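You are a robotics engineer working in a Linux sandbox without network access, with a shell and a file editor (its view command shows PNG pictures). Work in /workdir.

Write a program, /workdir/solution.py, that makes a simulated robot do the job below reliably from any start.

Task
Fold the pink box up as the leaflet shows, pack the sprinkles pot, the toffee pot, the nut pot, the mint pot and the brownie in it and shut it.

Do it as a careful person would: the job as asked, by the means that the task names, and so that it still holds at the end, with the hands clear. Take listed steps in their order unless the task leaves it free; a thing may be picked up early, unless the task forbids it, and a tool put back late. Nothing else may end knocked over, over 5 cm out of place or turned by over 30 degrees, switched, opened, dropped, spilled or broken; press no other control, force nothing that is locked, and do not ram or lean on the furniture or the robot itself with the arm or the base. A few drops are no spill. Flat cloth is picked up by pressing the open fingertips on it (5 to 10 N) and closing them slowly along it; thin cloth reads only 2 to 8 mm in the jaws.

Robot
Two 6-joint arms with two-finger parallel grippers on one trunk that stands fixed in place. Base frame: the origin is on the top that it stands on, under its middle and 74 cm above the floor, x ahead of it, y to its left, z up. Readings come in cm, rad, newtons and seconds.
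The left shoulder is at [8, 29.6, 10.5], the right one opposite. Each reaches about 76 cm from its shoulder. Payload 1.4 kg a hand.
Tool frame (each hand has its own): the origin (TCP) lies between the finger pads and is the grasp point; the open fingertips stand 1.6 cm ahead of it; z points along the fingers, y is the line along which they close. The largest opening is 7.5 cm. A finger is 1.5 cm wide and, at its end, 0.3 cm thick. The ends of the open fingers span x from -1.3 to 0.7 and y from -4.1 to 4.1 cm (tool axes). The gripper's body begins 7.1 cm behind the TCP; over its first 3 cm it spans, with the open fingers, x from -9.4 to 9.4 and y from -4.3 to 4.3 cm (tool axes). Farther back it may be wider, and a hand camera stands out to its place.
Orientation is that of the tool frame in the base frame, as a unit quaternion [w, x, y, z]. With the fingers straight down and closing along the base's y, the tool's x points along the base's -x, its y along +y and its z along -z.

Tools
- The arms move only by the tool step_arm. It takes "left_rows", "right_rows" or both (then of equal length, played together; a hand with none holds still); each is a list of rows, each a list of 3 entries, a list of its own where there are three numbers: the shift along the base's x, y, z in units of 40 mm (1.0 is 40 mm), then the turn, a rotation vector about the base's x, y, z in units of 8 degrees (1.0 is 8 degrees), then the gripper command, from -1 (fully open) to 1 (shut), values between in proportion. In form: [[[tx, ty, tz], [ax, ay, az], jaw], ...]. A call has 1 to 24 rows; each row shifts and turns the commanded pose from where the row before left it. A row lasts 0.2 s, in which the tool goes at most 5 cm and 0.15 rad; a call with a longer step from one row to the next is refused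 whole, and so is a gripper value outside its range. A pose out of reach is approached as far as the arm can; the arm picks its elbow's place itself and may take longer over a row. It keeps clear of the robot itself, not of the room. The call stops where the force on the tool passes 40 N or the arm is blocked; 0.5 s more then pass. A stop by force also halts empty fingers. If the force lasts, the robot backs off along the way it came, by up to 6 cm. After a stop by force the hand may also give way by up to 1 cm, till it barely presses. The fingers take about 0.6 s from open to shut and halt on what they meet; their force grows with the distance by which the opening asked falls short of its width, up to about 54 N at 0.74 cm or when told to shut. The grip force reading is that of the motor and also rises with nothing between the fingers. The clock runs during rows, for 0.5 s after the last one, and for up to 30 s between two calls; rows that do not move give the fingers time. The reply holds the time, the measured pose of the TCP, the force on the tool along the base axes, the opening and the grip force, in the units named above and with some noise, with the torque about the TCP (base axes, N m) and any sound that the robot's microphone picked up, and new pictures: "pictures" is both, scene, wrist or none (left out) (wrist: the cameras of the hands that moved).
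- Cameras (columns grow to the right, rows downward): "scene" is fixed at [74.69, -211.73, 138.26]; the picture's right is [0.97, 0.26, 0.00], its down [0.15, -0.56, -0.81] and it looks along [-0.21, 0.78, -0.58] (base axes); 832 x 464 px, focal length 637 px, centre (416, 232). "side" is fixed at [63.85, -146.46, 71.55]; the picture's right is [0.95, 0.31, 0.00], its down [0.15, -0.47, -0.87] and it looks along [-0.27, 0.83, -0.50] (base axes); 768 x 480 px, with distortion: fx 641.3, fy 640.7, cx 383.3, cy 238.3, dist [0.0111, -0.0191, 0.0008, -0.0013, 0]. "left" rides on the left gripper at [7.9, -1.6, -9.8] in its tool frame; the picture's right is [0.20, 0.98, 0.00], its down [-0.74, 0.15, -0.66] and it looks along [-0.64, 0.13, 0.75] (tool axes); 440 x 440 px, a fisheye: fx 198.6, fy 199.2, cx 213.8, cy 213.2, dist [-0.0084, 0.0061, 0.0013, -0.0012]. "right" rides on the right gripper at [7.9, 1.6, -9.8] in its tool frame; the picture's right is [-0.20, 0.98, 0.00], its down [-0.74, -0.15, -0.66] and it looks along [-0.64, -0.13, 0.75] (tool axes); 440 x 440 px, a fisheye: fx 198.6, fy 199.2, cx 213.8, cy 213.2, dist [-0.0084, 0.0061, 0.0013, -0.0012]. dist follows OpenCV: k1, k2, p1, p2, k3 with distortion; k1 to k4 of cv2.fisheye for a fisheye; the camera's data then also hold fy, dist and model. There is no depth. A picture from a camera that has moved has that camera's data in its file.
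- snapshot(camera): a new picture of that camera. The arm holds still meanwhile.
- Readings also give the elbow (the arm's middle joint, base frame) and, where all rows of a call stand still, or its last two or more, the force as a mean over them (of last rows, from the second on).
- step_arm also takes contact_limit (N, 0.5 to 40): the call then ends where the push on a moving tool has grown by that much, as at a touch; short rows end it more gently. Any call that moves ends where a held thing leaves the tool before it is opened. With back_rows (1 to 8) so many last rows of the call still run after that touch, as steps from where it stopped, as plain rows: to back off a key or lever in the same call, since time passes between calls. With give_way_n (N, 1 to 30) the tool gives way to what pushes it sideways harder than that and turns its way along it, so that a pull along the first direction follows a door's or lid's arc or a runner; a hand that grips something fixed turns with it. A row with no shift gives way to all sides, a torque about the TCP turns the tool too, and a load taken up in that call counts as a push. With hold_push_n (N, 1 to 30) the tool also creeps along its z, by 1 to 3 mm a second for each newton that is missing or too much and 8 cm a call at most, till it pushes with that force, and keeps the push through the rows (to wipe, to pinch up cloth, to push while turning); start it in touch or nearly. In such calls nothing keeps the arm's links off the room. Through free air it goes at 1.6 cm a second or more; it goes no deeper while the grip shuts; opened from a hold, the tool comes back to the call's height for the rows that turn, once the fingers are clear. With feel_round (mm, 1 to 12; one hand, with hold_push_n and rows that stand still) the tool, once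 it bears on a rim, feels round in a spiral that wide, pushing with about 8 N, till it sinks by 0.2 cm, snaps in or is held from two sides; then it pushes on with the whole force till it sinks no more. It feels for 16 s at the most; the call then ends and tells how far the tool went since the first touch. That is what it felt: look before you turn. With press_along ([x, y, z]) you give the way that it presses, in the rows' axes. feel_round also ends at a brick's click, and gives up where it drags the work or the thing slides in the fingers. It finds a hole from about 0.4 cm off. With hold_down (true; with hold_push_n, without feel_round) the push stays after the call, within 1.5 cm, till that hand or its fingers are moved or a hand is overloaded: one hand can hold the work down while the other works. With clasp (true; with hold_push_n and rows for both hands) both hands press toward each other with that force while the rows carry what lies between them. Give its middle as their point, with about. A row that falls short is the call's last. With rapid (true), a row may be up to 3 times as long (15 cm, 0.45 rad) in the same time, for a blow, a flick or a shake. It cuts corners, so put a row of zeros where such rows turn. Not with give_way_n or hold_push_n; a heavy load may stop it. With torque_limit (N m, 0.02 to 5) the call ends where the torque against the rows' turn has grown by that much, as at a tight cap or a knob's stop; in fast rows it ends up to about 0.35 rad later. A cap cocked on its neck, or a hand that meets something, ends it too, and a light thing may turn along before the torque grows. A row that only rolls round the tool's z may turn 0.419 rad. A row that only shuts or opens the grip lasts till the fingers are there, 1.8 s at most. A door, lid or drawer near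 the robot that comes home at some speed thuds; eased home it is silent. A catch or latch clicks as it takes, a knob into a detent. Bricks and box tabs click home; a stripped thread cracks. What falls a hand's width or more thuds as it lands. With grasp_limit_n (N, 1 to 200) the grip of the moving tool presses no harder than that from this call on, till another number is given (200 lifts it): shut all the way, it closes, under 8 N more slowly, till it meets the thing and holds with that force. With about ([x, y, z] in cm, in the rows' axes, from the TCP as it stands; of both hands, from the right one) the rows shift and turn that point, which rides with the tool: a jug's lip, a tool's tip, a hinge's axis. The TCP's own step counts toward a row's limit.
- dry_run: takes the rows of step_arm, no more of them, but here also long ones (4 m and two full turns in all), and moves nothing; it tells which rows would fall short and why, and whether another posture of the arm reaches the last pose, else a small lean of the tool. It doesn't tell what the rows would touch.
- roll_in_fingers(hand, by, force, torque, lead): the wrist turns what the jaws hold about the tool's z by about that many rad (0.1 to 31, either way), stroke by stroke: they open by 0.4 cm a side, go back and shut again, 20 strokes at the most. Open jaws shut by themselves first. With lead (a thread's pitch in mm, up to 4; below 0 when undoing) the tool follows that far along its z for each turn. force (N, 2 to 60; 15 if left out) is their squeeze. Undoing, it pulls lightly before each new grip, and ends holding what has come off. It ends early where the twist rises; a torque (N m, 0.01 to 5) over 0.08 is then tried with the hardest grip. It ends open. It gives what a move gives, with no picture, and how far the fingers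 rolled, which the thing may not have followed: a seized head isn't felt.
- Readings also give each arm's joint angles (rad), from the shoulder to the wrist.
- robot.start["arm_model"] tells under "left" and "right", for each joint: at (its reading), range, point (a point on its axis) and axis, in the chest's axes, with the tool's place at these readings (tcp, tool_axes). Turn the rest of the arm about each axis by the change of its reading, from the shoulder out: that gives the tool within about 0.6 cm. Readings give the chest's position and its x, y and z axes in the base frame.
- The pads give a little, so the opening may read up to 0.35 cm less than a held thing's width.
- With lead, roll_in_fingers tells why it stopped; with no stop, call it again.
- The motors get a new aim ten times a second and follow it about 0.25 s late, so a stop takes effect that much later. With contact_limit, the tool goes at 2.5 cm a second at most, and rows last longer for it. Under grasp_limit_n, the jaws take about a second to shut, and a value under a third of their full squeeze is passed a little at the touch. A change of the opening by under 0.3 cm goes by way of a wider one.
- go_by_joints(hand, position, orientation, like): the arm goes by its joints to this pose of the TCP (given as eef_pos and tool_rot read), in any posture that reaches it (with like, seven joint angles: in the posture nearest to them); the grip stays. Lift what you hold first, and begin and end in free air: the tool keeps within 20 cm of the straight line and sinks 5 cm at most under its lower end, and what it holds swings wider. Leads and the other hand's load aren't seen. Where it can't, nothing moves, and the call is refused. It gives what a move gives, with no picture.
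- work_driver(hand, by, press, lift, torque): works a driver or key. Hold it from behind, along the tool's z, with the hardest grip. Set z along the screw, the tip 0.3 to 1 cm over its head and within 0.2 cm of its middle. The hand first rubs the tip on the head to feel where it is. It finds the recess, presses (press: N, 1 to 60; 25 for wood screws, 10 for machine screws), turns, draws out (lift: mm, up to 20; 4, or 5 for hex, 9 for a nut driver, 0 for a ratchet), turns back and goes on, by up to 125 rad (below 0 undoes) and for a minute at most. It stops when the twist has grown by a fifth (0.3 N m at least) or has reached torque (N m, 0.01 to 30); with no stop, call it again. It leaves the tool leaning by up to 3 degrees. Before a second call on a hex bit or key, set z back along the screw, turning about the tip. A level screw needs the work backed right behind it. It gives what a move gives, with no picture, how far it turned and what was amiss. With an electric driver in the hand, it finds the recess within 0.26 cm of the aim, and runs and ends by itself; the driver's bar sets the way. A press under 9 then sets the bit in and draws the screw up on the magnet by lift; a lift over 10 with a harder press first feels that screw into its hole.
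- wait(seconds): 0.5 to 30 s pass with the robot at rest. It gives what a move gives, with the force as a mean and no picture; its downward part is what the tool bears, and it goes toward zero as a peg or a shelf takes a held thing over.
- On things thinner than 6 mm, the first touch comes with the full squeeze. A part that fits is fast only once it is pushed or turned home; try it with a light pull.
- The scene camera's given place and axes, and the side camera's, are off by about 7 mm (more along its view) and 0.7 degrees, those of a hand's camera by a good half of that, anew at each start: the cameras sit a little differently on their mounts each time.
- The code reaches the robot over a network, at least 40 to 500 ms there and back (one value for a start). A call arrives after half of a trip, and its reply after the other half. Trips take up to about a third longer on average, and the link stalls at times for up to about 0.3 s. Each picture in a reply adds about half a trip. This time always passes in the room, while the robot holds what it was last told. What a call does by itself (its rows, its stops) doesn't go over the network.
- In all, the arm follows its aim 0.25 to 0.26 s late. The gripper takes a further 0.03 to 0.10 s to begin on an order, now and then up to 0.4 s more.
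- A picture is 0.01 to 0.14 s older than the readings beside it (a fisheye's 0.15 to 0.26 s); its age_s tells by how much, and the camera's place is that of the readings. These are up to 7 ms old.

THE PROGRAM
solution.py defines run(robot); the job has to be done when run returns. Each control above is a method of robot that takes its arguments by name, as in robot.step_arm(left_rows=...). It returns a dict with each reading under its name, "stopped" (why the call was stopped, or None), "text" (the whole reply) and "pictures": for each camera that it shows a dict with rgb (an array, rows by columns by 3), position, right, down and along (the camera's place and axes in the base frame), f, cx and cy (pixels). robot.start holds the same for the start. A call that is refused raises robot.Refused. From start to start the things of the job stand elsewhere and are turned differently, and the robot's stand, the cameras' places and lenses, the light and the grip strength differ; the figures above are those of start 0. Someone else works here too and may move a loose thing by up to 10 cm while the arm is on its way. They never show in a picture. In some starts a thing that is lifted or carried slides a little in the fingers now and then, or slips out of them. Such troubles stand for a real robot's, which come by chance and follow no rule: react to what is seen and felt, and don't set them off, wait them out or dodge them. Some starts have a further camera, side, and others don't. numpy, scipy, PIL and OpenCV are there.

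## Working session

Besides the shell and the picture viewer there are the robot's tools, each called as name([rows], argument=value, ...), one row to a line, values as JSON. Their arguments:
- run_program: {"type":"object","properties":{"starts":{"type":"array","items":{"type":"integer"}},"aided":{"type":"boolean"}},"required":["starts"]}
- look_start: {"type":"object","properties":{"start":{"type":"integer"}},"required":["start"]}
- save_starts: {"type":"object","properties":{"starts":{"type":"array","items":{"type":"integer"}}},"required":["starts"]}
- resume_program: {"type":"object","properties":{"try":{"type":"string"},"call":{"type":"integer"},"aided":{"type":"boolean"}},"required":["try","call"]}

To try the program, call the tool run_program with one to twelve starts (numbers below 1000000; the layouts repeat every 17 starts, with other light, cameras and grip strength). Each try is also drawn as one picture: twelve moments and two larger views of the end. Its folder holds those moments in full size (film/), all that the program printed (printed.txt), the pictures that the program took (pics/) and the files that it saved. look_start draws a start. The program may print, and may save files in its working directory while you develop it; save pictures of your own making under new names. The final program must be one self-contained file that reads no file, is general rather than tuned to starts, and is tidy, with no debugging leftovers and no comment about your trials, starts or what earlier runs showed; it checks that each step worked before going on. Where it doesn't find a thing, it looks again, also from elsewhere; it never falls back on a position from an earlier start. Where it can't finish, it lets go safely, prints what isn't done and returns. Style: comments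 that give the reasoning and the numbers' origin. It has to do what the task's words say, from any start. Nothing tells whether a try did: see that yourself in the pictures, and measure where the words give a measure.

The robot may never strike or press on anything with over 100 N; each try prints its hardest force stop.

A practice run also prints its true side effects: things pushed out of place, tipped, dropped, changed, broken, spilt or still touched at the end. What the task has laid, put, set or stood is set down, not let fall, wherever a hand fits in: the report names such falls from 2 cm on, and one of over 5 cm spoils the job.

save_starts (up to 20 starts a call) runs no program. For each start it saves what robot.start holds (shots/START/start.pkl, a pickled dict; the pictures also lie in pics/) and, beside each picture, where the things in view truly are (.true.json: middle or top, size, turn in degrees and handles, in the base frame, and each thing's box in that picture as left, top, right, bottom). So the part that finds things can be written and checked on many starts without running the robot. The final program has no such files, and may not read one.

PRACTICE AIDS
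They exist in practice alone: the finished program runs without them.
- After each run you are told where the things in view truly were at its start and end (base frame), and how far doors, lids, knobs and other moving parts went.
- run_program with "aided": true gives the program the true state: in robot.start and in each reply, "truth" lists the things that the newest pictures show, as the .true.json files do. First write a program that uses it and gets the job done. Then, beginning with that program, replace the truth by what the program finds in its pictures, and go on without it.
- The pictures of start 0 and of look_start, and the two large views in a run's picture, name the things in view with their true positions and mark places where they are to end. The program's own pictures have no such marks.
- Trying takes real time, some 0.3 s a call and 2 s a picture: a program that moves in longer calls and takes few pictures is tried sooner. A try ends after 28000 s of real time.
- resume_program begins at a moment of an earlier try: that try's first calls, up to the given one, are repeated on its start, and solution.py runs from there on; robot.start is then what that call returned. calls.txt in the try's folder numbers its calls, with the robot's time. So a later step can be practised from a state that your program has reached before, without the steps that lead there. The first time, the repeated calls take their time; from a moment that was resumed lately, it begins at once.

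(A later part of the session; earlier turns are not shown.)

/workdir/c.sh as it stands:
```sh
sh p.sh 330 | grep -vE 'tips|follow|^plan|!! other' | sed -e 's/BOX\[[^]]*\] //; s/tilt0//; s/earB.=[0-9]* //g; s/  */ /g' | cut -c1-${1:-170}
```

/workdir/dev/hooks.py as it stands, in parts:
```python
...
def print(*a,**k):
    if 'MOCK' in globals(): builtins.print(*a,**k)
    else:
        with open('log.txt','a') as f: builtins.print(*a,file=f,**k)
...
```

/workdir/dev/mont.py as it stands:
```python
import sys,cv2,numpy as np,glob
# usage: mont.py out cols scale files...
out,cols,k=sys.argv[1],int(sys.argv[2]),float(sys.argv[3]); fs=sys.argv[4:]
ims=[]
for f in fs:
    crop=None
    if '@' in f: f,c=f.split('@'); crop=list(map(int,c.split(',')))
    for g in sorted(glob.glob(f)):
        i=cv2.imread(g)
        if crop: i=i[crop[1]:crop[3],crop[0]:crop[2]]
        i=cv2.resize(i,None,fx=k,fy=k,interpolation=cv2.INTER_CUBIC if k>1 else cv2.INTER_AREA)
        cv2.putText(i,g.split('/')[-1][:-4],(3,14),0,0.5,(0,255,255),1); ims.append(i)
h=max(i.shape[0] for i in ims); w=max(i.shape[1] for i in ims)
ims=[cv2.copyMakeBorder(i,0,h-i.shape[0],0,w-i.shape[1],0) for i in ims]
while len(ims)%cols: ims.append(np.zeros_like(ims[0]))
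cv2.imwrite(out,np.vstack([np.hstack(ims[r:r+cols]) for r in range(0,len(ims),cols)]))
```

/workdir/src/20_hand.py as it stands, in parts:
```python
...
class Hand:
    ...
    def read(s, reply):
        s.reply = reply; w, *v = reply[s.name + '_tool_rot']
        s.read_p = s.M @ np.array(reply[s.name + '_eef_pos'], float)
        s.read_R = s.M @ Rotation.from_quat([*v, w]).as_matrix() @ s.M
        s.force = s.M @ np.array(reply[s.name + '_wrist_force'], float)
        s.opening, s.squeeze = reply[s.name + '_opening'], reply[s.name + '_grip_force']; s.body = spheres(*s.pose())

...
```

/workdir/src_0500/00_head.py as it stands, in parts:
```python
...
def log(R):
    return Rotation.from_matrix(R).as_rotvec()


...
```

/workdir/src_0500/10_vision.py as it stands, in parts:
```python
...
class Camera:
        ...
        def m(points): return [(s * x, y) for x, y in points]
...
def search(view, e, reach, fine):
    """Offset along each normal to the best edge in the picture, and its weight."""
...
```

```bash
cd /workdir && for s in 34 37 38 40 41 42 43 44 45 46 47; do echo "--- $s"; grep -E 'stock \[' runs/076_start$s/log.txt | sed -e "s/np.float32//g; s/array//g; s/'//g; s/[()]//g; s/  */ /g; s/brownie/B/; s/pot, //g" | cut -c1-200; done; ls runs/076_start38/fit5* runs/076_start38/fit6*
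```

```text
--- 34
 stock [[-4.14, -4.78], 0.98, [ 3.83, -4.71], 0.98, [3.76, 4.51], 0.98, B, [-0.01, 0.29], 0.98, [-4.2 , 5.25], 0.96]
 stock [[-4.56, -4.54], 0.98, B, [-0.34, 0.47], 0.98, [-4.44, 5.46], 0.98, [ 3.51, -4.54], 0.98, [3.55, 4.63], 0.98]
--- 37
 stock [[-4.09, -4.08], 0.98, [3.71, 4.97], 0.98, B, [-0.36, 0.53], 0.98, [ 3.98, -4.9 ], 0.98, [-3.98, 5.75], 0.95]
 stock [[-3.94, -6.38], 0.98, B, [-0.22, -1.69], 0.98, [3.83, 2.83], 0.98, [ 4.29, -7.05], 0.97, [-4.04, 3.55], 0.97]
--- 38
 stock [B, [-0.37, 0.06], 0.98]
 stock [[4.11, 4.88], 0.98, [-3.74, 4.43], 0.98, [-3.55, -4.68], 0.98, [ 4.46, -5.09], 0.98, B, [-0.08, -0.25], 0.98]
 stock [[-4.01, 4.54], 0.98, [-3.89, -4.58], 0.98, B, [-0.44, -0.15], 0.98, [3.89, 4.93], 0.98, [ 4.19, -4.97], 0.97]
 stock [[-4.12, 4.56], 0.98, [-3.85, -4.57], 0.98, B, [-0.41, -0.14], 0.98, [ 3.23, -3.68], 0.98, [3.89, 4.92], 0.98]
--- 40
 stock [[3.55, 4.58], 0.98, [ 3.42, -4.59], 0.98, [-4.11, -4.67], 0.98, B, [-0.35, 0.17], 0.98, [-4.49, 5.39], 0.96]
 stock [[-4.23, -4.49], 0.98, B, [-0.47, 0.29], 0.98, [-4.42, 5.4 ], 0.98, [3.62, 4.6 ], 0.98, [ 3.3 , -4.46], 0.98]
--- 41
 stock [[-3.82, -4.49], 0.98, [ 4.27, -4.5 ], 0.98, B, [0.45, 0.13], 0.98, [4.22, 4. ], 0.98, [-3.82, 5.35], 0.94]
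 stock [[-4.06, -4.44], 0.98, B, [0.24, 0.13], 0.98, [4.03, 3.95], 0.98, [ 4.09, -4.49], 0.98, [-4.06, 5.39], 0.97]
--- 42
 stock [[-4.61, -4.77], 0.98, [3.72, 4.78], 0.98, [ 3.36, -4.47], 0.98, B, [-0.43, 0.3 ], 0.98, [-4.51, 5.52], 0.98]
 stock [[-4.57, -4.63], 0.98, B, [-0.48, 0.47], 0.98, [ 3.34, -4.26], 0.98, [-4.46, 5.65], 0.98, [3.67, 4.96], 0.98]
--- 43
 stock [[-3.86, -4.79], 0.98, [-3.82, 4.89], 0.98, [ 4.32, -4.69], 0.98, B, [0.45, 0.22], 0.98, [4.08, 4.08], 0.98]
 stock [[-4.2 , -4.97], 0.98, [-4.11, 4.7 ], 0.98, B, [0.17, 0.02], 0.98, [3.81, 3.87], 0.98, [ 4.04, -4.8 ], 0.98]
 stock [[-3.02, -3.52], 0.98, [-4.09, 5.01], 0.98, [3.85, 4.16], 0.98, B, [0.19, 0.31], 0.97, [ 3.98, -3.57], 0.97]
--- 44
 stock [B, [ 0.32, -0.05], 0.97, [ 4.07, -4.6 ], 0.95, [-3.16, -4.62], 0.94, [-3.43, 4.73], 0.94, [4.63, 5.88], 0.92]
 stock [[-3.85, 4.86], 0.98, [-3.25, -4.58], 0.98, B, [0.08, 0.26], 0.98, [ 4.02, -4.16], 0.98, [4.54, 6.03], 0.97]
--- 45
 stock [[3.69, 4.98], 0.98, [-4.25, -4.11], 0.98, [ 3.7, -4.8], 0.98, B, [-0.32, 0.34], 0.98, [-4.35, 5.41], 0.97]
 stock [[-4.24, -4.12], 0.98, [ 3.84, -4.63], 0.98, [3.69, 5.01], 0.98, [-4.36, 5.44], 0.97, B, [-0.24, 0.35], 0.97]
--- 46
 stock [[3.45, 5.17], 0.98, [-4.19, -4.83], 0.98, [ 3.77, -4.69], 0.98, B, [-0.44, 0.32], 0.98, [-4.1 , 5.48], 0.95]
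 stock [[-4.59, -5.23], 0.98, B, [-0.73, -0.26], 0.98, [3.27, 4.5 ], 0.98, [ 3.49, -5.2 ], 0.98, [-4.31, 5.01], 0.97]
 stock [[-4.5 , -4.63], 0.98, B, [-0.78, 0.41], 0.98, [-4.39, 5.56], 0.98, [3.19, 5.08], 0.98, [ 4.01, -3.48], 0.98]
--- 47
 stock [[ 4.04, -5.25], 0.98, [-4.54, -4.47], 0.98, [3.7 , 5.67], 0.98, B, [-0.53, 0.23], 0.95]
 stock [[ 4.63, -5.22], 0.98, [-4.02, -4.72], 0.98, [3.94, 5.76], 0.98, B, [-0.17, 0.12], 0.95]
 stock [[ 4.09, -5.23], 0.98, [-4.49, -4.49], 0.98, [3.71, 5.66], 0.98, B, [-0.5 , 0.22], 0.96]
 stock [[ 4.19, -5.34], 0.98, [-4.45, -4.65], 0.98, [3.73, 5.62], 0.98, B, [-0.44, 0.08], 0.98, [-3.88, 5.46], 0.96]
 stock [[-4.4 , -4.52], 0.98, [3.72, 5.74], 0.97, [ 4.26, -5.11], 0.97, [-3.92, 5.56], 0.97, B, [-0.43, 0.18], 0.96]
 stock [[-4.21, -4.52], 0.98, [3.81, 6.02], 0.98, [ 3.84, -4. ], 0.97, [-3.8 , 5.77], 0.96, B, [-0.49, 0.41], 0.96]
runs/076_start38/fit501.jpg
runs/076_start38/fit522.jpg
runs/076_start38/fit543.jpg
runs/076_start38/fit549.jpg
runs/076_start38/fit589.jpg
runs/076_start38/fit660.jpg
runs/076_start38/fit672.jpg
runs/076_start38/fit677.jpg
runs/076_start38/fit699.jpg
```

```bash
cd /workdir && grep -E '^#57[2-5]r' runs/076_start38/log.txt | cut -c1-140; python3 dev/mont.py /tmp/m.png 1 1 'runs/076_start38/fit589.jpg'; for s in 38 46; do echo "--- $s"; grep -vE '^plan|tips' runs/076_start$s/log.txt | grep -B12 -A3 '^FAILED.*passed its limit' | grep -v peek | sed -e 's/  */ /g' | cut -c1-150; done
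```

```text
#572r move_thing:1344 t=1147 box[ 3.36 -3.46  8.96] err[-0.33  0.25 -0.84] r[ 1.5  0.5 -0.1] F[ 1. -7.  1.] o=4.54/0.00 g=10.0  
#573r move_thing:1344 t=1148 box[ 3.66 -3.54  4.81] err[-0.35  0.41 -0.72] r[1.6 0.7 0. ] F[-0. -5.  1.] o=4.54/0.00 g=9.4  
#574r move_thing:1344 t=1149 box[ 3.67 -3.82  4.34] err[-0.36  0.29  0.23] r[ 0.8  0.7 -0.3] F[ 0. -3. 12.] o=4.54/0.00 g=9.7  
#575r move_thing:1344 t=1150 box[ 3.4  -3.94  3.86] err[-0.64  0.06  1.6 ] r[-0.4  1.  -1.4] F[-0.  4. 25.] o=4.54/0.00 g=9.0  
--- 38
 refind pot(54.1,-0.2,-12|0.97) [brownie(48.8,-3.8,79|0.96), pot(52.7,-8.3,-12|0.96), pot(54.6,-0.2,-12|0.95), pot(44.7,1.5,-12|0.93)]
 room 0.31 0.75
#680r move_thing:1336 t=1370 box[ 3.97 -4.96 8.24] err[-0.15 0.17 -0.12] r[0.5 0. 0.4] F[0. 1. 1.] o=6.27/6.30 g=0.0 
#681r move_thing:1337 t=1371 box[ 3.74 -4.72 4.52] err[-0.38 0.4 -0.34] r[1.1 0.8 0.5] F[0. 0. 1.] o=6.27/6.30 g=0.1 
#682r move_thing:1337 t=1372 box[ 4.12 -5.18 3.57] err[-0.38 0.34 -0.32] r[1.1 0.8 0.8] F[ 0. -0. 1.] o=6.27/6.30 g=0.0 
#683r move_thing:1337 t=1372 box[ 4.18 -5.17 2.75] err[-0.32 0.29 -0.23] r[0.6 0.6 1. ] F[1. 0. 2.] o=6.27/6.30 g=0.1 
#684r grip:532 t=1375 box[ 4.21 -5.3 2.72] err[-0.28 0.16 -0.25] r[0.1 0.6 0.7] F[-1. 1. 1.] o=4.45/0.00 g=15.5 
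#685r move_thing:1344 t=1378 box[ 3.09 -3.59 11.06] err[-0.5 0.16 -0.29] r[ 0.7 0.7 -0.5] F[ 1. -1. 1.] o=4.45/0.00 g=15.5 
#686r move_thing:1344 t=1379 box[ 3.03 -3.45 9.69] err[-0.56 0.31 -0.32] r[ 0.8 0.8 -0.3] F[1. 0. 0.] o=4.45/0.00 g=15.0 
#687r move_thing:1344 t=1380 box[ 3.66 -3.66 4.77] err[-0.49 0.4 -0.45] r[1. 1.2 0.3] F[-0. -1. 1.] o=4.45/0.00 g=16.0 
#688r move_thing:1344 t=1381 box[ 3.52 -3.75 3.79] err[-0.56 0.41 -0.26] r[1.1 1.3 0.6] F[-4. 4. 22.] o=4.45/0.00 g=15.3 
#689r move_thing:1344 t=1382 box[ 3.53 -3.75 3.78] err[0. 0. 0.] r[0. 0. 0.] F[-4. 3. 19.] o=4.45/0.00 g=14.9 stopped in row 1 (right hand): the force
FAILED move_thing was stopped: stopped in row 1 (right hand): the force on the tool passed its limit at 48 N (the readings are from after the stop); t
#691r get_clear:1493 t=1384 box[ 3.53 -3.73 3.78] err[0. 0. 0.02] r[-0. -0. 0.] F[-1. 1. 18.] o=5.72/5.75 g=0.1 
#692r get_clear:1495 t=1386 box[ 1.77 -2.57 12.46] err[ 0.06 -0.24 -0.23] r[-0.4 -0.5 -0.6] F[ 0. 1. -0.] o=5.72/5.75 g=0.1 
--- 46
#676r move_thing:1344 t=1570 box[ 3.83 -3.72 3.59] err[-0.46 0.43 0.17] r[ 1.2 0.5 -0. ] F[-0. 0. 0.] o=4.5/0.00 g=14.5 
#677r move_thing:1344 t=1571 box[ 3.98 -3.95 2.78] err[-0.23 0.33 0.24] r[0.9 0.1 0.3] F[-0. -0. 1.] o=4.5/0.00 g=14.7 
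#678r move_thing:1347 t=1573 box[ 4.03 -3.99 2.74] err[-0.18 0.28 0.2 ] r[0.8 0. 0.3] F[-2. 1. 0.] o=5.58/5.60 g=0.0 
#679r move_thing:1347 t=1574 box[ 4.48 -4.54 9.43] err[ 0.27 -0.26 0.06] r[-0.1 -0.9 0.3] F[-0. -0. -2.] o=5.58/5.60 g=0.1 
 room 0.16 0.3
#680r move_thing:1332 t=1580 box[-4.82 -4.77 9.46] err[-0.21 0.51 0.32] r[ 1.2 -0. 1.1] F[-0. 1. 1.] o=7.51/7.50 g=0.0 
 refind pot(53.0,-8.6,-12|0.96) [brownie(48.8,-3.9,165|0.96), pot(53.5,0.0,-12|0.96), pot(53.0,-8.7,-12|0.96), pot(42.9,-6.4,-12|0.96), pot(44.9,0.9,-
 room 0.11 0.56
#682r move_thing:1336 t=1585 box[-4.92 -5.52 8.31] err[-0.27 -0.18 0.13] r[-0.7 0.2 1.3] F[-0. 2. -1.] o=6.31/6.30 g=0.1 
#683r move_thing:1337 t=1586 box[-4.87 -4.91 5.51] err[-0.22 0.43 0.47] r[ 0.8 -0.1 0.5] F[1. 1. 6.] o=6.3/6.30 g=0.1 
#684r move_thing:1337 t=1587 box[-4.36 -5.18 4.18] err[0.07 0.6 0.9 ] r[ 1.3 -1.2 0.9] F[ 0. 3. 21.] o=6.26/6.30 g=0.1 
#685r move_thing:1337 t=1589 box[-4.27 -5.19 4.05] err[0. 0. 0.] r[0. 0. 0.] F[-2. 4. 17.] o=6.21/6.30 g=0.1 stopped in row 1 (right hand): the force 
FAILED move_thing was stopped: stopped in row 1 (right hand): the force on the tool passed its limit at 44 N (the readings are from after the stop); t
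#687r get_clear:1493 t=1592 box[-4.04 -5.19 4.23] err[ 0.22 -0. 0.18] r[ 0.1 -0.6 0.9] F[-1. 2. 2.] o=7.49/7.50 g=0.0 
#688r get_clear:1495 t=1594 box[-3.93 -4.8 13.51] err[-0.05 -0.05 -0.69] r[0. 0.1 0.2] F[ 1. 0. -1.] o=7.5/7.50 g=0.1 
```

View /tmp/m.png

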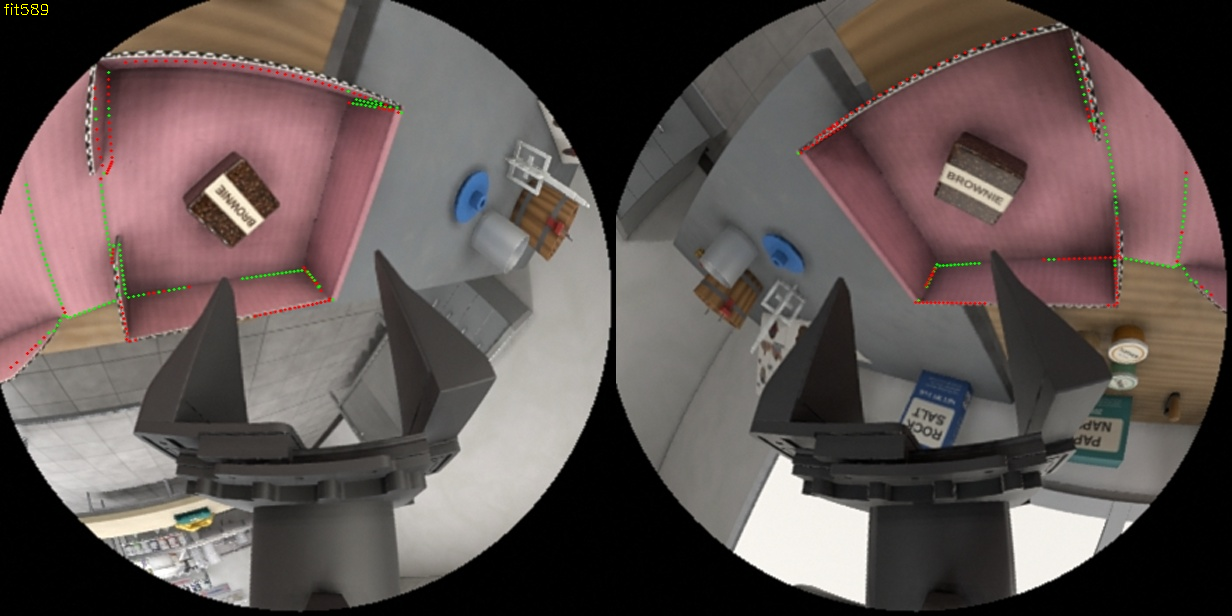

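```bash
cd /workdir && for s in 34 41 42 43 44 45 47; do echo "--- $s"; python3 - $s <<'E'
import sys,re
L=open(f'runs/076_start{sys.argv[1]}/log.txt').read().split('\n'); out=[]
for i,l in enumerate(L):
    if 'grip:532' in l and l.startswith('#') and any('move_thing' in x for x in L[i-4:i]):
        rf=next(x for x in L[i::-1] if 'refind' in x); m=re.search(r'refind (\w)\w+\(([-\d.]+),([-\d.]+)',rf)
        end=[x for x in L[i:i+14] if 'move_thing:1344' in x]
        if not end: continue
        e=end[-1]; F=re.search(r'F\[([^\]]*)\]',e).group(1).split(); z=re.search(r'box\[([^\]]*)\]',e).group(1).split()[2]
        F0=re.search(r'F\[([^\]]*)\]',l).group(1).split(); z0=re.search(r'box\[([^\]]*)\]',l).group(1).split()[2]
        s,n=float(m.group(2)),float(m.group(3)); r=((s-25.5)**2+(n+17)**2)**.5
        out.append(f"{m.group(1)} r{r:.0f} z{float(z0):.1f}/{F0[2]} o={re.search(r'o=([0-9.]+)',end[0]).group(1)} -> z{float(z):.1f}/{F[2]}")
print(' | '.join(out))
E
done; sed -n '/saved packed/,$p' runs/076_start37/log.txt | grep -vE '^plan|tips' | sed -e 's/  */ /g; s/earB.=[0-9]* //g; s/earF.=[0-9]* //g' | cut -c1-170 | head -52
```

```text
--- 34
p r32 z2.4/-0. o=4.44 -> z2.5/7. | p r36 z2.4/2. o=4.5 -> z2.6/1. | p r48 z2.5/2. o=4.5 -> z2.5/1. | b r51 z2.1/1. o=4.99 -> z2.1/1. | p r53 z2.5/-1. o=4.49 -> z2.7/0. | b r55 z2.7/1. o=4.98 -> z3.1/6. | p r59 z2.4/1. o=4.52 -> z3.4/1. | p r53 z2.4/1. o=4.51 -> z3.1/2. | p r57 z2.3/2. o=4.54 -> z2.7/4. | p r41 z2.4/1. o=4.43 -> z2.5/-0.
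--- 41
p r33 z2.5/3. o=4.44 -> z2.5/1. | p r42 z2.4/-1. o=4.52 -> z2.2/0. | p r45 z2.4/-0. o=4.52 -> z2.4/1. | p r52 z2.5/2. o=4.54 -> z2.7/-0. | b r57 z2.6/1. o=4.96 -> z2.4/3. | b r59 z2.6/-1. o=4.94 -> z2.9/2. | p r56 z2.4/2. o=4.5 -> z3.2/4. | p r50 z2.6/1. o=4.53 -> z3.2/1. | p r54 z2.5/2. o=4.52 -> z3.1/2. | p r38 z2.4/1. o=4.44 -> z2.6/1.
--- 42
p r36 z2.5/3. o=4.48 -> z2.5/1. | b r38 z2.0/-0. o=4.98 -> z1.8/0. | p r48 z2.4/1. o=4.49 -> z2.5/1. | p r51 z2.5/1. o=4.46 -> z2.6/-2. | p r57 z2.4/-0. o=4.51 -> z2.4/0. | b r54 z2.1/-1. o=4.97 -> z2.7/-1. | p r59 z2.7/0. o=4.52 -> z3.5/0. | p r57 z2.4/1. o=4.48 -> z3.0/3. | p r60 z2.9/4. o=4.47 -> z3.4/3. | p r40 z2.5/3. o=4.45 -> z2.9/1.
--- 43
p r34 z2.5/0. o=4.42 -> z2.5/1. | p r41 z2.5/2. o=4.43 -> z2.9/0. | p r52 z2.2/-0. o=4.48 -> z2.5/1. | p r53 z2.1/-0. o=4.39 -> z2.3/0. | b r62 z2.0/4. o=4.95 -> z2.6/4. | p r56 z2.5/4. o=4.53 -> z3.0/4. | p r51 z2.5/-1. o=4.48 -> z3.1/1. | p r57 z2.5/1. o=4.49 -> z3.1/4. | p r38 z2.4/0. o=4.51 -> z2.7/1. | p r33 z2.7/-0. o=4.48 -> z2.6/4. | p r28 z2.8/0. o=4.5 -> z2.7/0.
--- 44
--- 45
p r32 z2.5/-0. o=4.45 -> z2.4/1. | p r46 z2.4/1. o=4.47 -> z2.4/0. | p r50 z2.5/1. o=4.52 -> z2.4/-0. | p r65 z2.3/1. o=2.78 -> z6.7/2. | p r63 z2.7/2. o=4.5 -> z3.0/1. | b r58 z2.0/-0. o=4.97 -> z2.7/1. | p r59 z3.3/27. o=4.49 -> z4.3/9. | p r61 z2.5/-0. o=4.48 -> z2.9/1. | p r51 z2.3/2. o=4.53 -> z2.8/2. | p r40 z2.3/1. o=4.42 -> z2.5/1.
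--- 47
=== saved packed at call 604
#605r carry:1052 t=1325 box[-8.71 2.68 7.41] err[-0.08 0.57 -0.27] r[ 1.4 0.1 -0.8] F[ 0. -4. 1.] o=3.48/3.50 g=0.0 
#606r carry:1052 t=1327 box[-8.84 0.93 4.64] err[-0.2 0.34 0.23] r[ 0.5 0.2 -0.5] F[ 0. 6. -1.] o=3.48/3.50 g=0.1 
#607r carry:1053 t=1328 box[-8.76 0.66 4.75] err[-0.12 0.09 0.33] r[ 0.1 0.2 -0.4] F[ 1. 5. -0.] o=0.19/0.00 g=56.7 
#609r carry:1055 t=1337 box[ 0.8 33.85 5.13] err[ 0.19 -1.52 0.72] r[-3.7 -0.7 0.1] F[ 0. -3. 6.] o=0.19/0.00 g=57.2 
#610r carry:1057 t=1338 box[-8.65 0.3 4.69] err[-0.04 -0.27 0.27] r[-0.5 -0.3 -0.1] F[ 0. -0. 0.] o=3.0/3.00 g=0.1 
#611r carry:1058 t=1339 box[-8.31 1.95 9.4 ] err[ 0.34 -0.49 0.19] r[-0.7 -0.8 0.9] F[-1. 1. -2.] o=3.0/3.00 g=0.1 
#612r bring:1522 t=1342 box[-0.28 1.83 11.61] err[-0.3 -0.16 0.11] r[-0.7 0.3 0.9] F[-1. 1. -1.] o=7.48/7.50 g=0.1 
#615r bring:1522 t=1352 box[-0.31 1.99 11.71] err[-0.33 -0. 0.2 ] r[-0.4 0.1 -0.8] F[ 0. -0. -0.] o=7.48/7.50 g=0.0 
#616 fit r 14/32+150/253 16/45+91/244 A=1.3 box[ 32.4 -36.7] 33.3 | T: BOX[31.6,-37.2,0.2] 33 tilt0 back=15 front=90 inner=101 sideL=89 sideR=89 top=78
#617r take_stock:1429 t=1355 box[-0.18 -0.04 12.24] err[-0.19 -0.03 0.24] r[-0.5 -0.1 -0.3] F[-2. 2. -1.] o=7.48/7.50 g=0.0 
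#620r take_stock:1429 t=1365 box[-0.39 -0.03 12.03] err[-0.4 -0.01 0.03] r[-0.1 0.3 0.6] F[ 1. -1. 2.] o=7.48/7.50 g=0.1 
#621 fit r 18/25+97/223 2/16+50/213 A=1.0 box[ 31.2 -35. ] 32.4 | T: BOX[31.6,-37.2,0.2] 33 tilt0 front=90 inner=101 sideL=89 sideR=89 top=78
 stock [('pot', array([-3.94, -6.38]), np.float32(0.98)), ('brownie', array([-0.22, -1.69]), np.float32(0.98)), ('pot', array([3.83, 2.83]), np.float32(0.98)), ('pot', ar
 room 0.07 -1.13
#622r move_thing:1332 t=1373 box[-0.94 -1.59 9.4 ] err[-0.64 0.2 0.26] r[ 0.3 0.9 -0.9] F[0. 1. 1.] o=7.48/7.50 g=0.0 
 refind brownie(48.4,-3.3,-11|0.98) [pot(52.1,-7.7,-12|0.96), pot(44.7,1.9,-12|0.96), brownie(48.3,-3.0,-11|0.96), pot(54.5,0.2,-12|0.96), pot(42.3,-5.6,-12|0.95)]
 room 0.1 -0.96
#624r move_thing:1336 t=1376 box[-0.53 -1.59 8.38] err[-0.44 0.01 0.24] r[ 0. 0.4 -0.1] F[-1. -1. 1.] o=6.68/6.70 g=0.0 
#625r move_thing:1337 t=1377 box[-0.62 -1.42 5.02] err[-0.53 0.19 0.28] r[ 0.3 0.6 -0. ] F[ 0. -1. 0.] o=6.68/6.70 g=0.1 
#626r move_thing:1337 t=1378 box[ 0.1 -1.79 3.39] err[-0.35 0.01 0.24] r[0. 0.6 0.4] F[ 0. -1. 1.] o=6.68/6.70 g=0.0 
#627r move_thing:1337 t=1379 box[-0.13 -1.64 2.62] err[-0.4 -0.02 0.31] r[-0.2 0.6 0.4] F[-0. -0. 1.] o=6.68/6.70 g=0.1 
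#628r grip:532 t=1382 box[ 0.01 -1.68 2.43] err[-0.27 -0.05 0.13] r[-0.2 0.2 0.2] F[ 1. -2. 2.] o=5.01/0.00 g=11.3 
#630r move_thing:1344 t=1390 box[-0.14 0.96 11.22] err[-0.24 0.19 0.07] r[0.8 0.1 0.8] F[-0. -0. -1.] o=5.01/0.00 g=11.4 
#631r move_thing:1344 t=1391 box[-0.22 1. 10.01] err[-0.32 0.22 0.27] r[0.8 0.2 0.5] F[-0. -0. 1.] o=5.01/0.00 g=11.1 
#632r move_thing:1344 t=1393 box[0.17 0.51 4.85] err[-0.26 -0.04 0.48] r[ 0.1 -0.1 0.5] F[-1. -2. 10.] o=5.01/0.00 g=11.5 
#633r move_thing:1344 t=1394 box[-0.11 0.76 3.08] err[-0.49 -0.05 0.22] r[-0.1 0.5 0.4] F[-0. -1. 1.] o=5.0/0.00 g=10.2 
#634r move_thing:1344 t=1395 box[0.04 0.92 2.66] err[-0.56 0.1 0.43] r[-0.1 0.7 0.1] F[-1. 0. 10.] o=4.98/0.00 g=10.4 
#635r move_thing:1347 t=1396 box[0.32 0.78 2.39] err[-0.3 -0.02 0.16] r[0. 0.6 0.2] F[-1. -1. -1.] o=5.97/6.00 g=0.1 
#636r move_thing:1347 t=1398 box[0.62 0.52 9.26] err[ 0.02 -0.31 -0.17] r[-0.6 -0.1 0.2] F[-0. -0. -1.] o=5.97/6.00 g=0.0 
 room 0.86 0.83
#637r move_thing:1332 t=1406 box[3.16 3.19 9.07] err[-0.62 0.24 0.17] r[ 0.4 1.3 -0.7] F[1. 0. 1.] o=7.5/7.50 g=0.0 
 refind pot(44.7,1.9,-12|0.96) [brownie(42.3,-4.6,86|0.96), pot(54.7,0.2,-12|0.96), pot(44.1,3.0,-12|0.96), pot(52.1,-7.7,-12|0.84), pot(39.2,8.0,-12|0.78)]
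 room 0.6 0.76
#639r move_thing:1336 t=1411 box[5.11 3.97 8.23] err[0.23 0.04 0.03] r[ 0.2 -1.4 1.7] F[-2. 1. -1.] o=6.28/6.30 g=0.0 
#640r move_thing:1337 t=1412 box[4.51 4.18 5.33] err[-0.37 0.24 0.28] r[0.3 0.4 0.4] F[ 1. -0. 1.] o=6.28/6.30 g=0.0 
#641r move_thing:1337 t=1413 box[5.1 3.52 3.76] err[-0.16 -0.17 0.28] r[-0.6 0.1 0.4] F[0. 0. 0.] o=6.28/6.30 g=0.0 
#642r move_thing:1337 t=1414 box[4.71 3.96 2.91] err[-0.34 -0.14 0.34] r[-0.8 0.3 0.6] F[-0. 1. 1.] o=6.28/6.30 g=0.0 
#643r grip:532 t=1420 box[4.73 4.01 2.69] err[-0.33 -0.08 0.12] r[-0.1 0.2 0.3] F[ 1. -1. 1.] o=4.76/0.00 g=14.6 
#644r move_thing:1344 t=1426 box[ 4.29 4.97 11.4 ] err[ 0.34 -0.25 0.2 ] r[-0.2 -1.3 1. ] F[ 3. -1. -1.] o=4.76/0.00 g=14.5 
#645r move_thing:1344 t=1427 box[ 4.12 5.14 10.23] err[ 0.17 -0.08 0.22] r[ 0.1 -0.8 0.6] F[-0. 0. -2.] o=4.75/0.00 g=14.4 
#646r move_thing:1344 t=1428 box[3.65 5.39 5.02] err[-0.12 0.1 0.34] r[ 0.4 -0.6 0.5] F[ 2. -0. 2.] o=4.76/0.00 g=14.1 
#647r move_thing:1344 t=1430 box[3.75 5.52 3.68] err[-0.32 0.4 0.42] r[1. 0.4 0.7] F[ 2. -1. 4.] o=4.75/0.00 g=13.9 
#648r move_thing:1344 t=1430 box[3.72 5.46 2.88] err[-0.55 0.64 0.59] r[1.7 1. 0.5] F[-0. -1. 14.] o=4.75/0.00 g=14.4 
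#649r move_thing:1347 t=1432 box[3.91 5.27 2.79] err[-0.38 0.47 0.5 ] r[1.3 0.3 0.3] F[ 1. -1. 11.] o=5.58/5.60 g=0.0 
#650r move_thing:1347 t=1433 box[4.45 4.68 9.22] err[ 0.18 -0.14 -0.06] r[-0.2 -0.7 0.3] F[ 0. -0. -1.] o=5.58/5.60 g=0.1 
 room 0.69 0.69
#651r move_thing:1332 t=1441 box[-4.25 -5.97 9.5 ] err[-0.39 0.32 0.35] r[ 0.4 0.8 -0.9] F[ 1. 0. -0.] o=7.45/7.50 g=0.1 
 refind pot(52.1,-7.7,-12|0.84) [brownie(43.0,1.7,116|0.87), pot(44.5,-13.7,-12|0.85), pot(38.1,-3.8,-12|0.75), pot(46.3,-19.9,-12|0.74)]
FAILED move_thing was stopped: a pot is not where it was
#653 peek BOX[19.9,-36.1,3.1] -36 tilt17 back=3 front=90 inner=101 sideR=88 top=78
#654r get_clear:1493 t=1444 box[-4.14 -6.26 9.42] err[-0.1 -0.04 0.02] r[ 0.1 0.1 -0.3] F[-1. 1. -1.] o=7.45/7.50 g=0.1 Traceback (most recent call last):
  File "<stdin>", line 11, in <module>
AttributeError: 'NoneType' object has no attribute 'group'
Traceback (most recent call last):
  File "<stdin>", line 11, in <module>
AttributeError: 'NoneType' object has no attribute 'group'
```

```bash
cd /workdir && python3 dev/mont.py /tmp/m.png 1 1.1 'runs/076_start37/fit616.jpg' 'runs/076_start37/fit621.jpg'; for s in 34 36 37 38 40 41 42 43 44 45 46 47; do echo -n "$s: "; grep ' fit ' runs/076_start$s/log.txt | grep -o 'A=[0-9.]*' | cut -c3- | tr '\n' ' '; echo; done
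```

```text
34: 1.5 1.7 1.9 1.9 1.8 1.8 2.1 1.8 1.8 1.8 1.7 1.7 1.8 1.8 1.8 1.8 1.9 1.7 1.7 1.8 1.7 1.7 1.5 1.8 1.7 1.7 1.9 1.8 1.8 2.0 1.8 1.7 1.9 1.8 1.6 1.5 1.8 1.9 1.6 2.1 0.7 0.2 0.1 0.2 0.6 1.8 0.1 1.7 0.5 0.5 0.0 0.3 
36: 1.6 1.6 1.8 1.8 1.6 1.9 2.1 
37: 1.6 1.6 1.8 1.9 1.9 1.6 1.9 1.8 1.8 1.8 1.8 1.8 1.8 1.7 1.8 1.7 1.8 1.7 1.7 1.7 1.7 1.5 1.5 1.5 1.8 1.5 1.8 1.8 1.8 1.8 1.9 1.8 1.5 1.8 1.9 1.5 1.5 1.3 1.0 0.2 0.6 0.4 0.8 0.5 0.8 0.7 0.4 0.5 0.7 0.7 0.5 
38: 1.6 1.8 1.5 1.8 1.8 1.8 1.9 1.8 1.7 1.7 1.7 1.8 1.7 1.8 1.8 1.8 1.8 1.9 1.9 1.8 1.8 1.8 1.7 1.6 1.8 1.6 1.7 1.9 1.8 1.8 1.9 1.9 1.8 1.8 1.7 1.6 1.5 1.5 1.7 1.7 1.7 1.6 1.8 1.5 
40: 1.5 1.7 1.7 1.8 1.6 2.0 1.8 1.7 1.7 1.8 1.7 1.8 1.8 1.8 1.8 1.9 1.8 1.8 1.8 1.8 1.8 1.7 1.9 1.7 1.6 1.9 1.7 1.8 1.8 2.0 1.9 1.6 1.8 1.5 1.6 1.5 1.6 1.5 1.3 1.2 
41: 1.4 1.8 1.9 1.9 1.7 1.8 1.9 1.8 1.7 1.8 1.7 1.8 1.8 1.8 1.7 1.9 1.7 1.7 1.8 1.7 1.6 1.6 1.8 1.6 1.6 1.9 1.7 1.8 1.8 1.8 1.7 1.9 1.6 1.6 1.5 1.5 1.7 1.6 1.6 1.1 
42: 1.5 1.9 1.9 2.0 1.8 1.9 2.1 1.8 1.8 1.7 1.8 1.8 1.7 1.8 1.8 1.8 1.7 1.9 1.8 1.7 1.8 1.7 1.6 1.5 1.5 1.8 1.7 1.7 1.7 1.9 1.8 1.8 1.8 1.7 1.7 1.7 1.5 1.5 1.7 1.7 1.6 1.4 1.6 
43: 1.6 1.8 1.7 1.9 1.6 2.0 2.0 1.8 1.8 1.8 1.8 1.8 1.7 1.8 1.8 1.8 1.8 1.8 1.9 1.8 1.7 1.8 1.7 1.6 1.5 1.8 1.5 1.7 1.8 1.9 1.8 2.0 1.9 1.6 1.9 1.9 1.6 1.6 1.6 1.7 1.9 1.6 1.6 1.3 
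44: 1.4 1.8 1.7 1.8 1.6 1.7 1.9 1.7 1.7 1.7 1.8 1.6 1.8 1.7 1.8 1.7 1.9 1.7 1.7 1.7 1.7 1.6 1.5 1.9 1.6 1.6 1.8 1.7 1.8 1.6 1.8 1.8 1.4 1.7 1.6 1.8 1.6 1.5 1.6 1.7 1.7 1.5 
45: 1.7 1.8 1.7 2.0 1.7 2.0 2.0 1.8 1.8 1.7 1.8 1.9 1.7 1.8 1.8 1.8 1.8 1.9 1.8 1.8 1.9 1.9 1.7 1.6 1.9 1.7 1.5 1.7 1.7 1.8 1.9 1.8 1.7 1.8 1.7 1.3 1.3 1.5 1.5 1.6 0.8 1.5 
46: 1.7 1.7 1.7 1.8 1.7 1.6 2.1 1.9 1.8 1.8 1.9 1.7 1.7 1.9 1.7 1.7 1.9 1.8 1.8 1.7 1.9 1.7 1.8 1.8 1.8 1.6 1.6 1.8 1.6 1.6 1.9 1.9 1.9 2.0 1.9 1.7 1.8 1.9 1.6 1.5 1.5 1.3 1.5 1.7 1.4 1.9 
47: 1.5 1.7 1.9 1.9 1.6 1.9 1.9 1.8 1.9 1.8 1.8 1.7 1.9 1.8 1.8 1.8 1.9 1.9 1.9 1.8 1.8 1.8 1.6 1.6 1.9 1.5 1.8 1.9 1.8 1.8 1.9 1.8 1.9 1.9 2.1 1.4 1.4 1.4 1.4 1.4 1.6 1.6 1.6 1.7 0.8 1.4 
```

View /tmp/m.png

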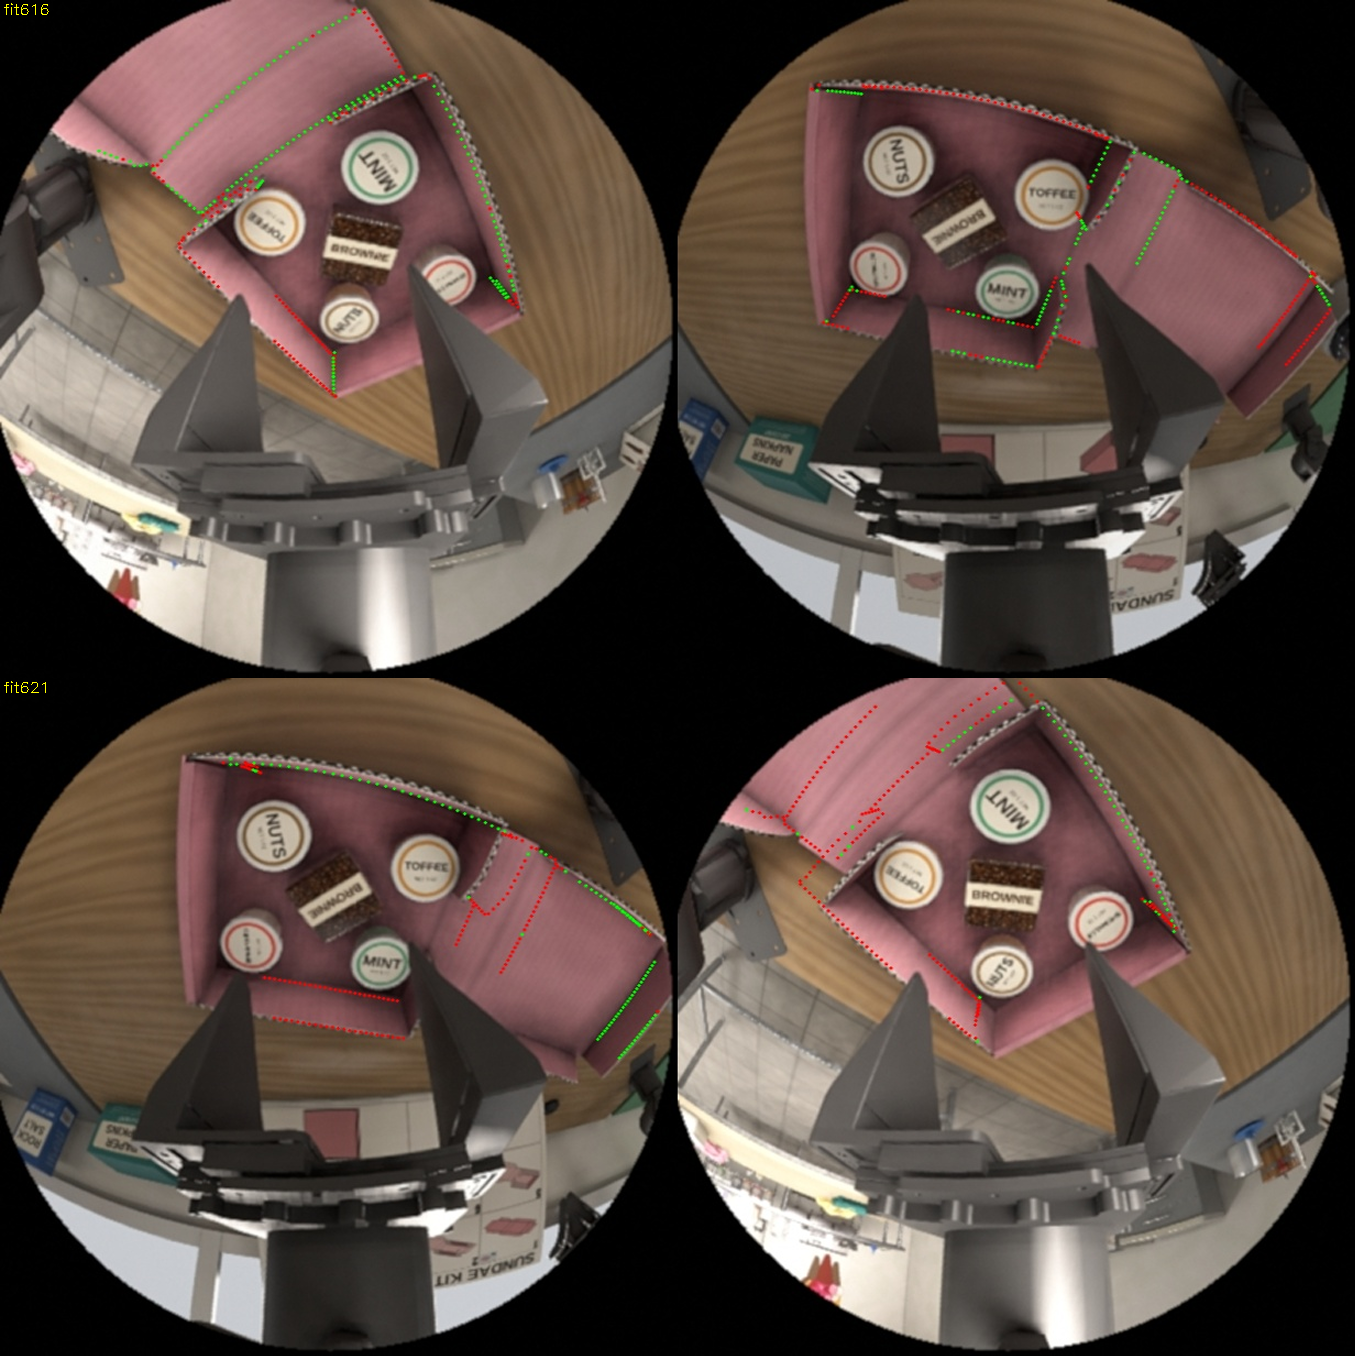

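```bash
cd /workdir && big() { python3 -c "
import sys,re
for l in sys.stdin:
    m=re.search(r'F\[([^\]]*)\]',l)
    if 'room' in l or (m and max(abs(float(x)) for x in m.group(1).split())>7): print(re.sub(' +',' ',l)[:135].rstrip())"; }; for s in 40 45; do echo "--- $s"; sed -n '/saved edges/,/saved packed/p' runs/076_start$s/log.txt | big | tr '\n' ';' | sed 's/; room/ |/g; s/;/\n/g'; done; grep -B3 -A3 '^FAILED fold_side' runs/076_start43/log.txt runs/076_start46/log.txt | cut -d- -f2- | sed 's/  */ /g' | cut -c1-420; grep -E 'out of reach' runs/076_start47/log.txt | sed 's/  */ /g' | grep '^#' | cut -c1-60,110-400
```

```text
--- 40
 room 0.22 0.88 | -0.13 0.88 | 0.83 0.86 | 0.83 0.86 | 0.88 0.85 | 0.88 0.85
#576r move_thing:1344 t=1097 box[-3.53 -3.87 3.81] err[0.24 0.45 1.16] r[ 0.8 -0.7 1.1] F[-3. -1. 16.] o=4.49/0.00 g=12.9
#577r move_thing:1347 t=1098 box[-3.49 -4.18 4.01] err[0.29 0.11 1.38] r[-0.3 -0.6 1.2] F[-4. 3. 11.] o=5.57/5.60 g=0.1 | 0.9 0.29 | 0.9 0.29 | 0.9 0.39 | 0.9 0.39
--- 45
 room 0.87 0.88 | 0.63 0.88 | 0.84 0.85 | 0.84 0.85
#623r move_thing:1337 t=1183 box[17.32 0.25 3.89] err[-0.4 0.22 0.82] r[ 0.2 1.1 -0.4] F[ 1. -3. 14.] o=6.82/6.80 g=0.0
#624r move_thing:1337 t=1184 box[17.34 0.2 3.41] err[-0.67 0.21 1.81] r[ 0.3 1.9 -1.9] F[-1. 1. 28.] o=6.82/6.80 g=0.0
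#625r grip:532 t=1187 box[17.26 0.07 3.28] err[-0.76 0.09 1.67] r[ 0.1 1.8 -2.5] F[-0. -1. 27.] o=4.49/0.00 g=14.5
#630r move_thing:1344 t=1194 box[ 3.67 -4.06 4.28] err[-0.11 0.02 0.98] r[ 0.1 0.1 -0.1] F[-0. 1. 9.] o=4.49/0.00 g=14.9
#631r move_thing:1347 t=1195 box[ 3.52 -4.08 4.24] err[-0.26 0.02 0.92] r[-0.3 0.3 -0.4] F[ 1. -2. 12.] o=5.58/5.60 g=0.0 | 0.88 0.68 | 0.89 0.68 | 0.92 0.34 | 0.92 0.34 | 1.0 0.33 | 1.0 0.33
plan fold_side:1022 1 0.06
 !! other arm 1.1 row 16 of 17 right fold_side:1027
#192r fold_side:1027 t=359 box[14.41 -1.27 6.7 ] err[0. 0. 0.] r[0. 0. 0.] F[ 1. 0. -1.] o=4.01/4.00 g=0.0 stopped in row 17 (right hand): the arm was blocked; the commanded pose is now the measured one ['the right forearm leant on something, up to 16 N']
runs/076_start43/log.txt:FAILED fold_side was stopped: stopped in row 17 (right hand): the arm was blocked; the commanded pose is now the measured one
#193 peek BOX[27.7,-39.4,0.2] 65 tilt0 earFR=19 sideR=25
 !! other arm 1.7 row 0 of 1 right get_clear:1493
#194r get_clear:1493 t=360 box[14.41 -1.23 6.77] err[-0. 0.04 0.07] r[0. 0. 0.] F[ 1. -1. 0.] o=5.27/5.31 g=0.0 
-
#223r fold_side:1029 t=483 box[-11.95 -2.96 3.39] err[ 0.02 -0.2 -0.08] r[ 0.5 -0.8 -0.3] F[-3. -1. 1.] o=0.42/0.00 g=9.2 
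#225r fold_side:1030 t=492 box[-9.71 -2.66 5.02] err[-0.91 0.1 0.18] r[ 0.6 2.9 -1.3] F[-0. 4. 13.] o=0.23/0.00 g=33.3 
#226r fold_side:1031 t=494 box[-9.84 -2.64 5.1 ] err[0. 0. 0.] r[0. 0. 0.] F[-0. 0. 0.] o=3.04/3.00 g=0.0 ["right hand out of reach, approached as far as the arm can: row 1 (row 1: the arm can't take that pose from this posture; short by 0.0 cm and 0.052 rad"]
runs/076_start46/log.txt:FAILED fold_side was stopped: out of reach
#227 peek BOX[27.7,-40.1,0.2] 64 tilt0 earFL=3 sideL=75 sideR=25
#228r get_clear:1493 t=496 box[-9.84 -2.64 5.09] err[ 0. 0. -0.01] r[ 0. -0. -0.] F[-0. 1. 1.] o=4.31/4.34 g=0.0 
#229r get_clear:1495 t=498 box[-9.01 -2.68 14.37] err[ 0.77 -0.79 -0.62] r[-1. 0.2 0.4] F[-2. 0. -1.] o=4.31/4.34 g=0.0 
#58r move_thing:1344 t=114 box[36.57 29.6 5.22] err[0. 0. 0.ight hand out of reach, approached as far as the arm can: row 1 (row 1: the arm would meet the other arm; short by 0.7 cm and 0.0 rad)']
#316r square_side:1150 t=741 box[-13.09 -5.24 9.07] err[0. 0 ["right hand out of reach, approached as far as the arm can: row 11 (row 11: the arm would meet the robot's body; short by 1.2 cm and 0.0 rad)"]
#596r move_thing:1332 t=1344 box[37.82 70.02 10.52] err[0. 00 ['right hand out of reach, approached as far as the arm can: row 7 (row 7: the arm would meet the other arm; short by 1.2 cm and 0.0 rad)']
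#599r move_thing:1332 t=1347 box[37.18 69.8 10.4 ] err[0. 0.right hand out of reach, approached as far as the arm can: row 3 (row 3: the arm would meet the other arm; short by 1.5 cm and 0.0 rad)']
#602r move_thing:1332 t=1351 box[37.46 69.9 10.7 ] err[0. 0.'right hand out of reach, approached as far as the arm can: row 3 (row 3: the arm would meet the other arm; short by 1.4 cm and 0.0 rad)']
#621r move_thing:1332 t=1398 box[38.64 69.46 10.64] err[0. 00 ['right hand out of reach, approached as far as the arm can: row 9 (row 9: the arm would meet the other arm; short by 1.3 cm and 0.0 rad)']
#624r move_thing:1332 t=1401 box[38.65 69.28 10.9 ] err[0. 0'right hand out of reach, approached as far as the arm can: row 3 (row 3: the arm would meet the other arm; short by 1.8 cm and 0.0 rad)']
#627r move_thing:1332 t=1404 box[38.21 69.13 10.59] err[0. 0'right hand out of reach, approached as far as the arm can: row 3 (row 3: the arm would meet the other arm; short by 1.6 cm and 0.0 rad)']
#648r move_thing:1332 t=1457 box[37.03 70.03 10.78] err[0. 00 ['right hand out of reach, approached as far as the arm can: row 11 (row 11: the arm would meet the other arm; short by 1.6 cm and 0.0 rad)']
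#651r move_thing:1332 t=1461 box[36.97 70.04 10.91] err[0. 0['right hand out of reach, approached as far as the arm can: row 3 (row 3: the arm would meet the other arm; short by 1.5 cm and 0.0 rad)']
#654r move_thing:1332 t=1465 box[36.92 70.02 10.87] err[0. 0['right hand out of reach, approached as far as the arm can: row 3 (row 3: the arm would meet the other arm; short by 1.7 cm and 0.0 rad)']
```

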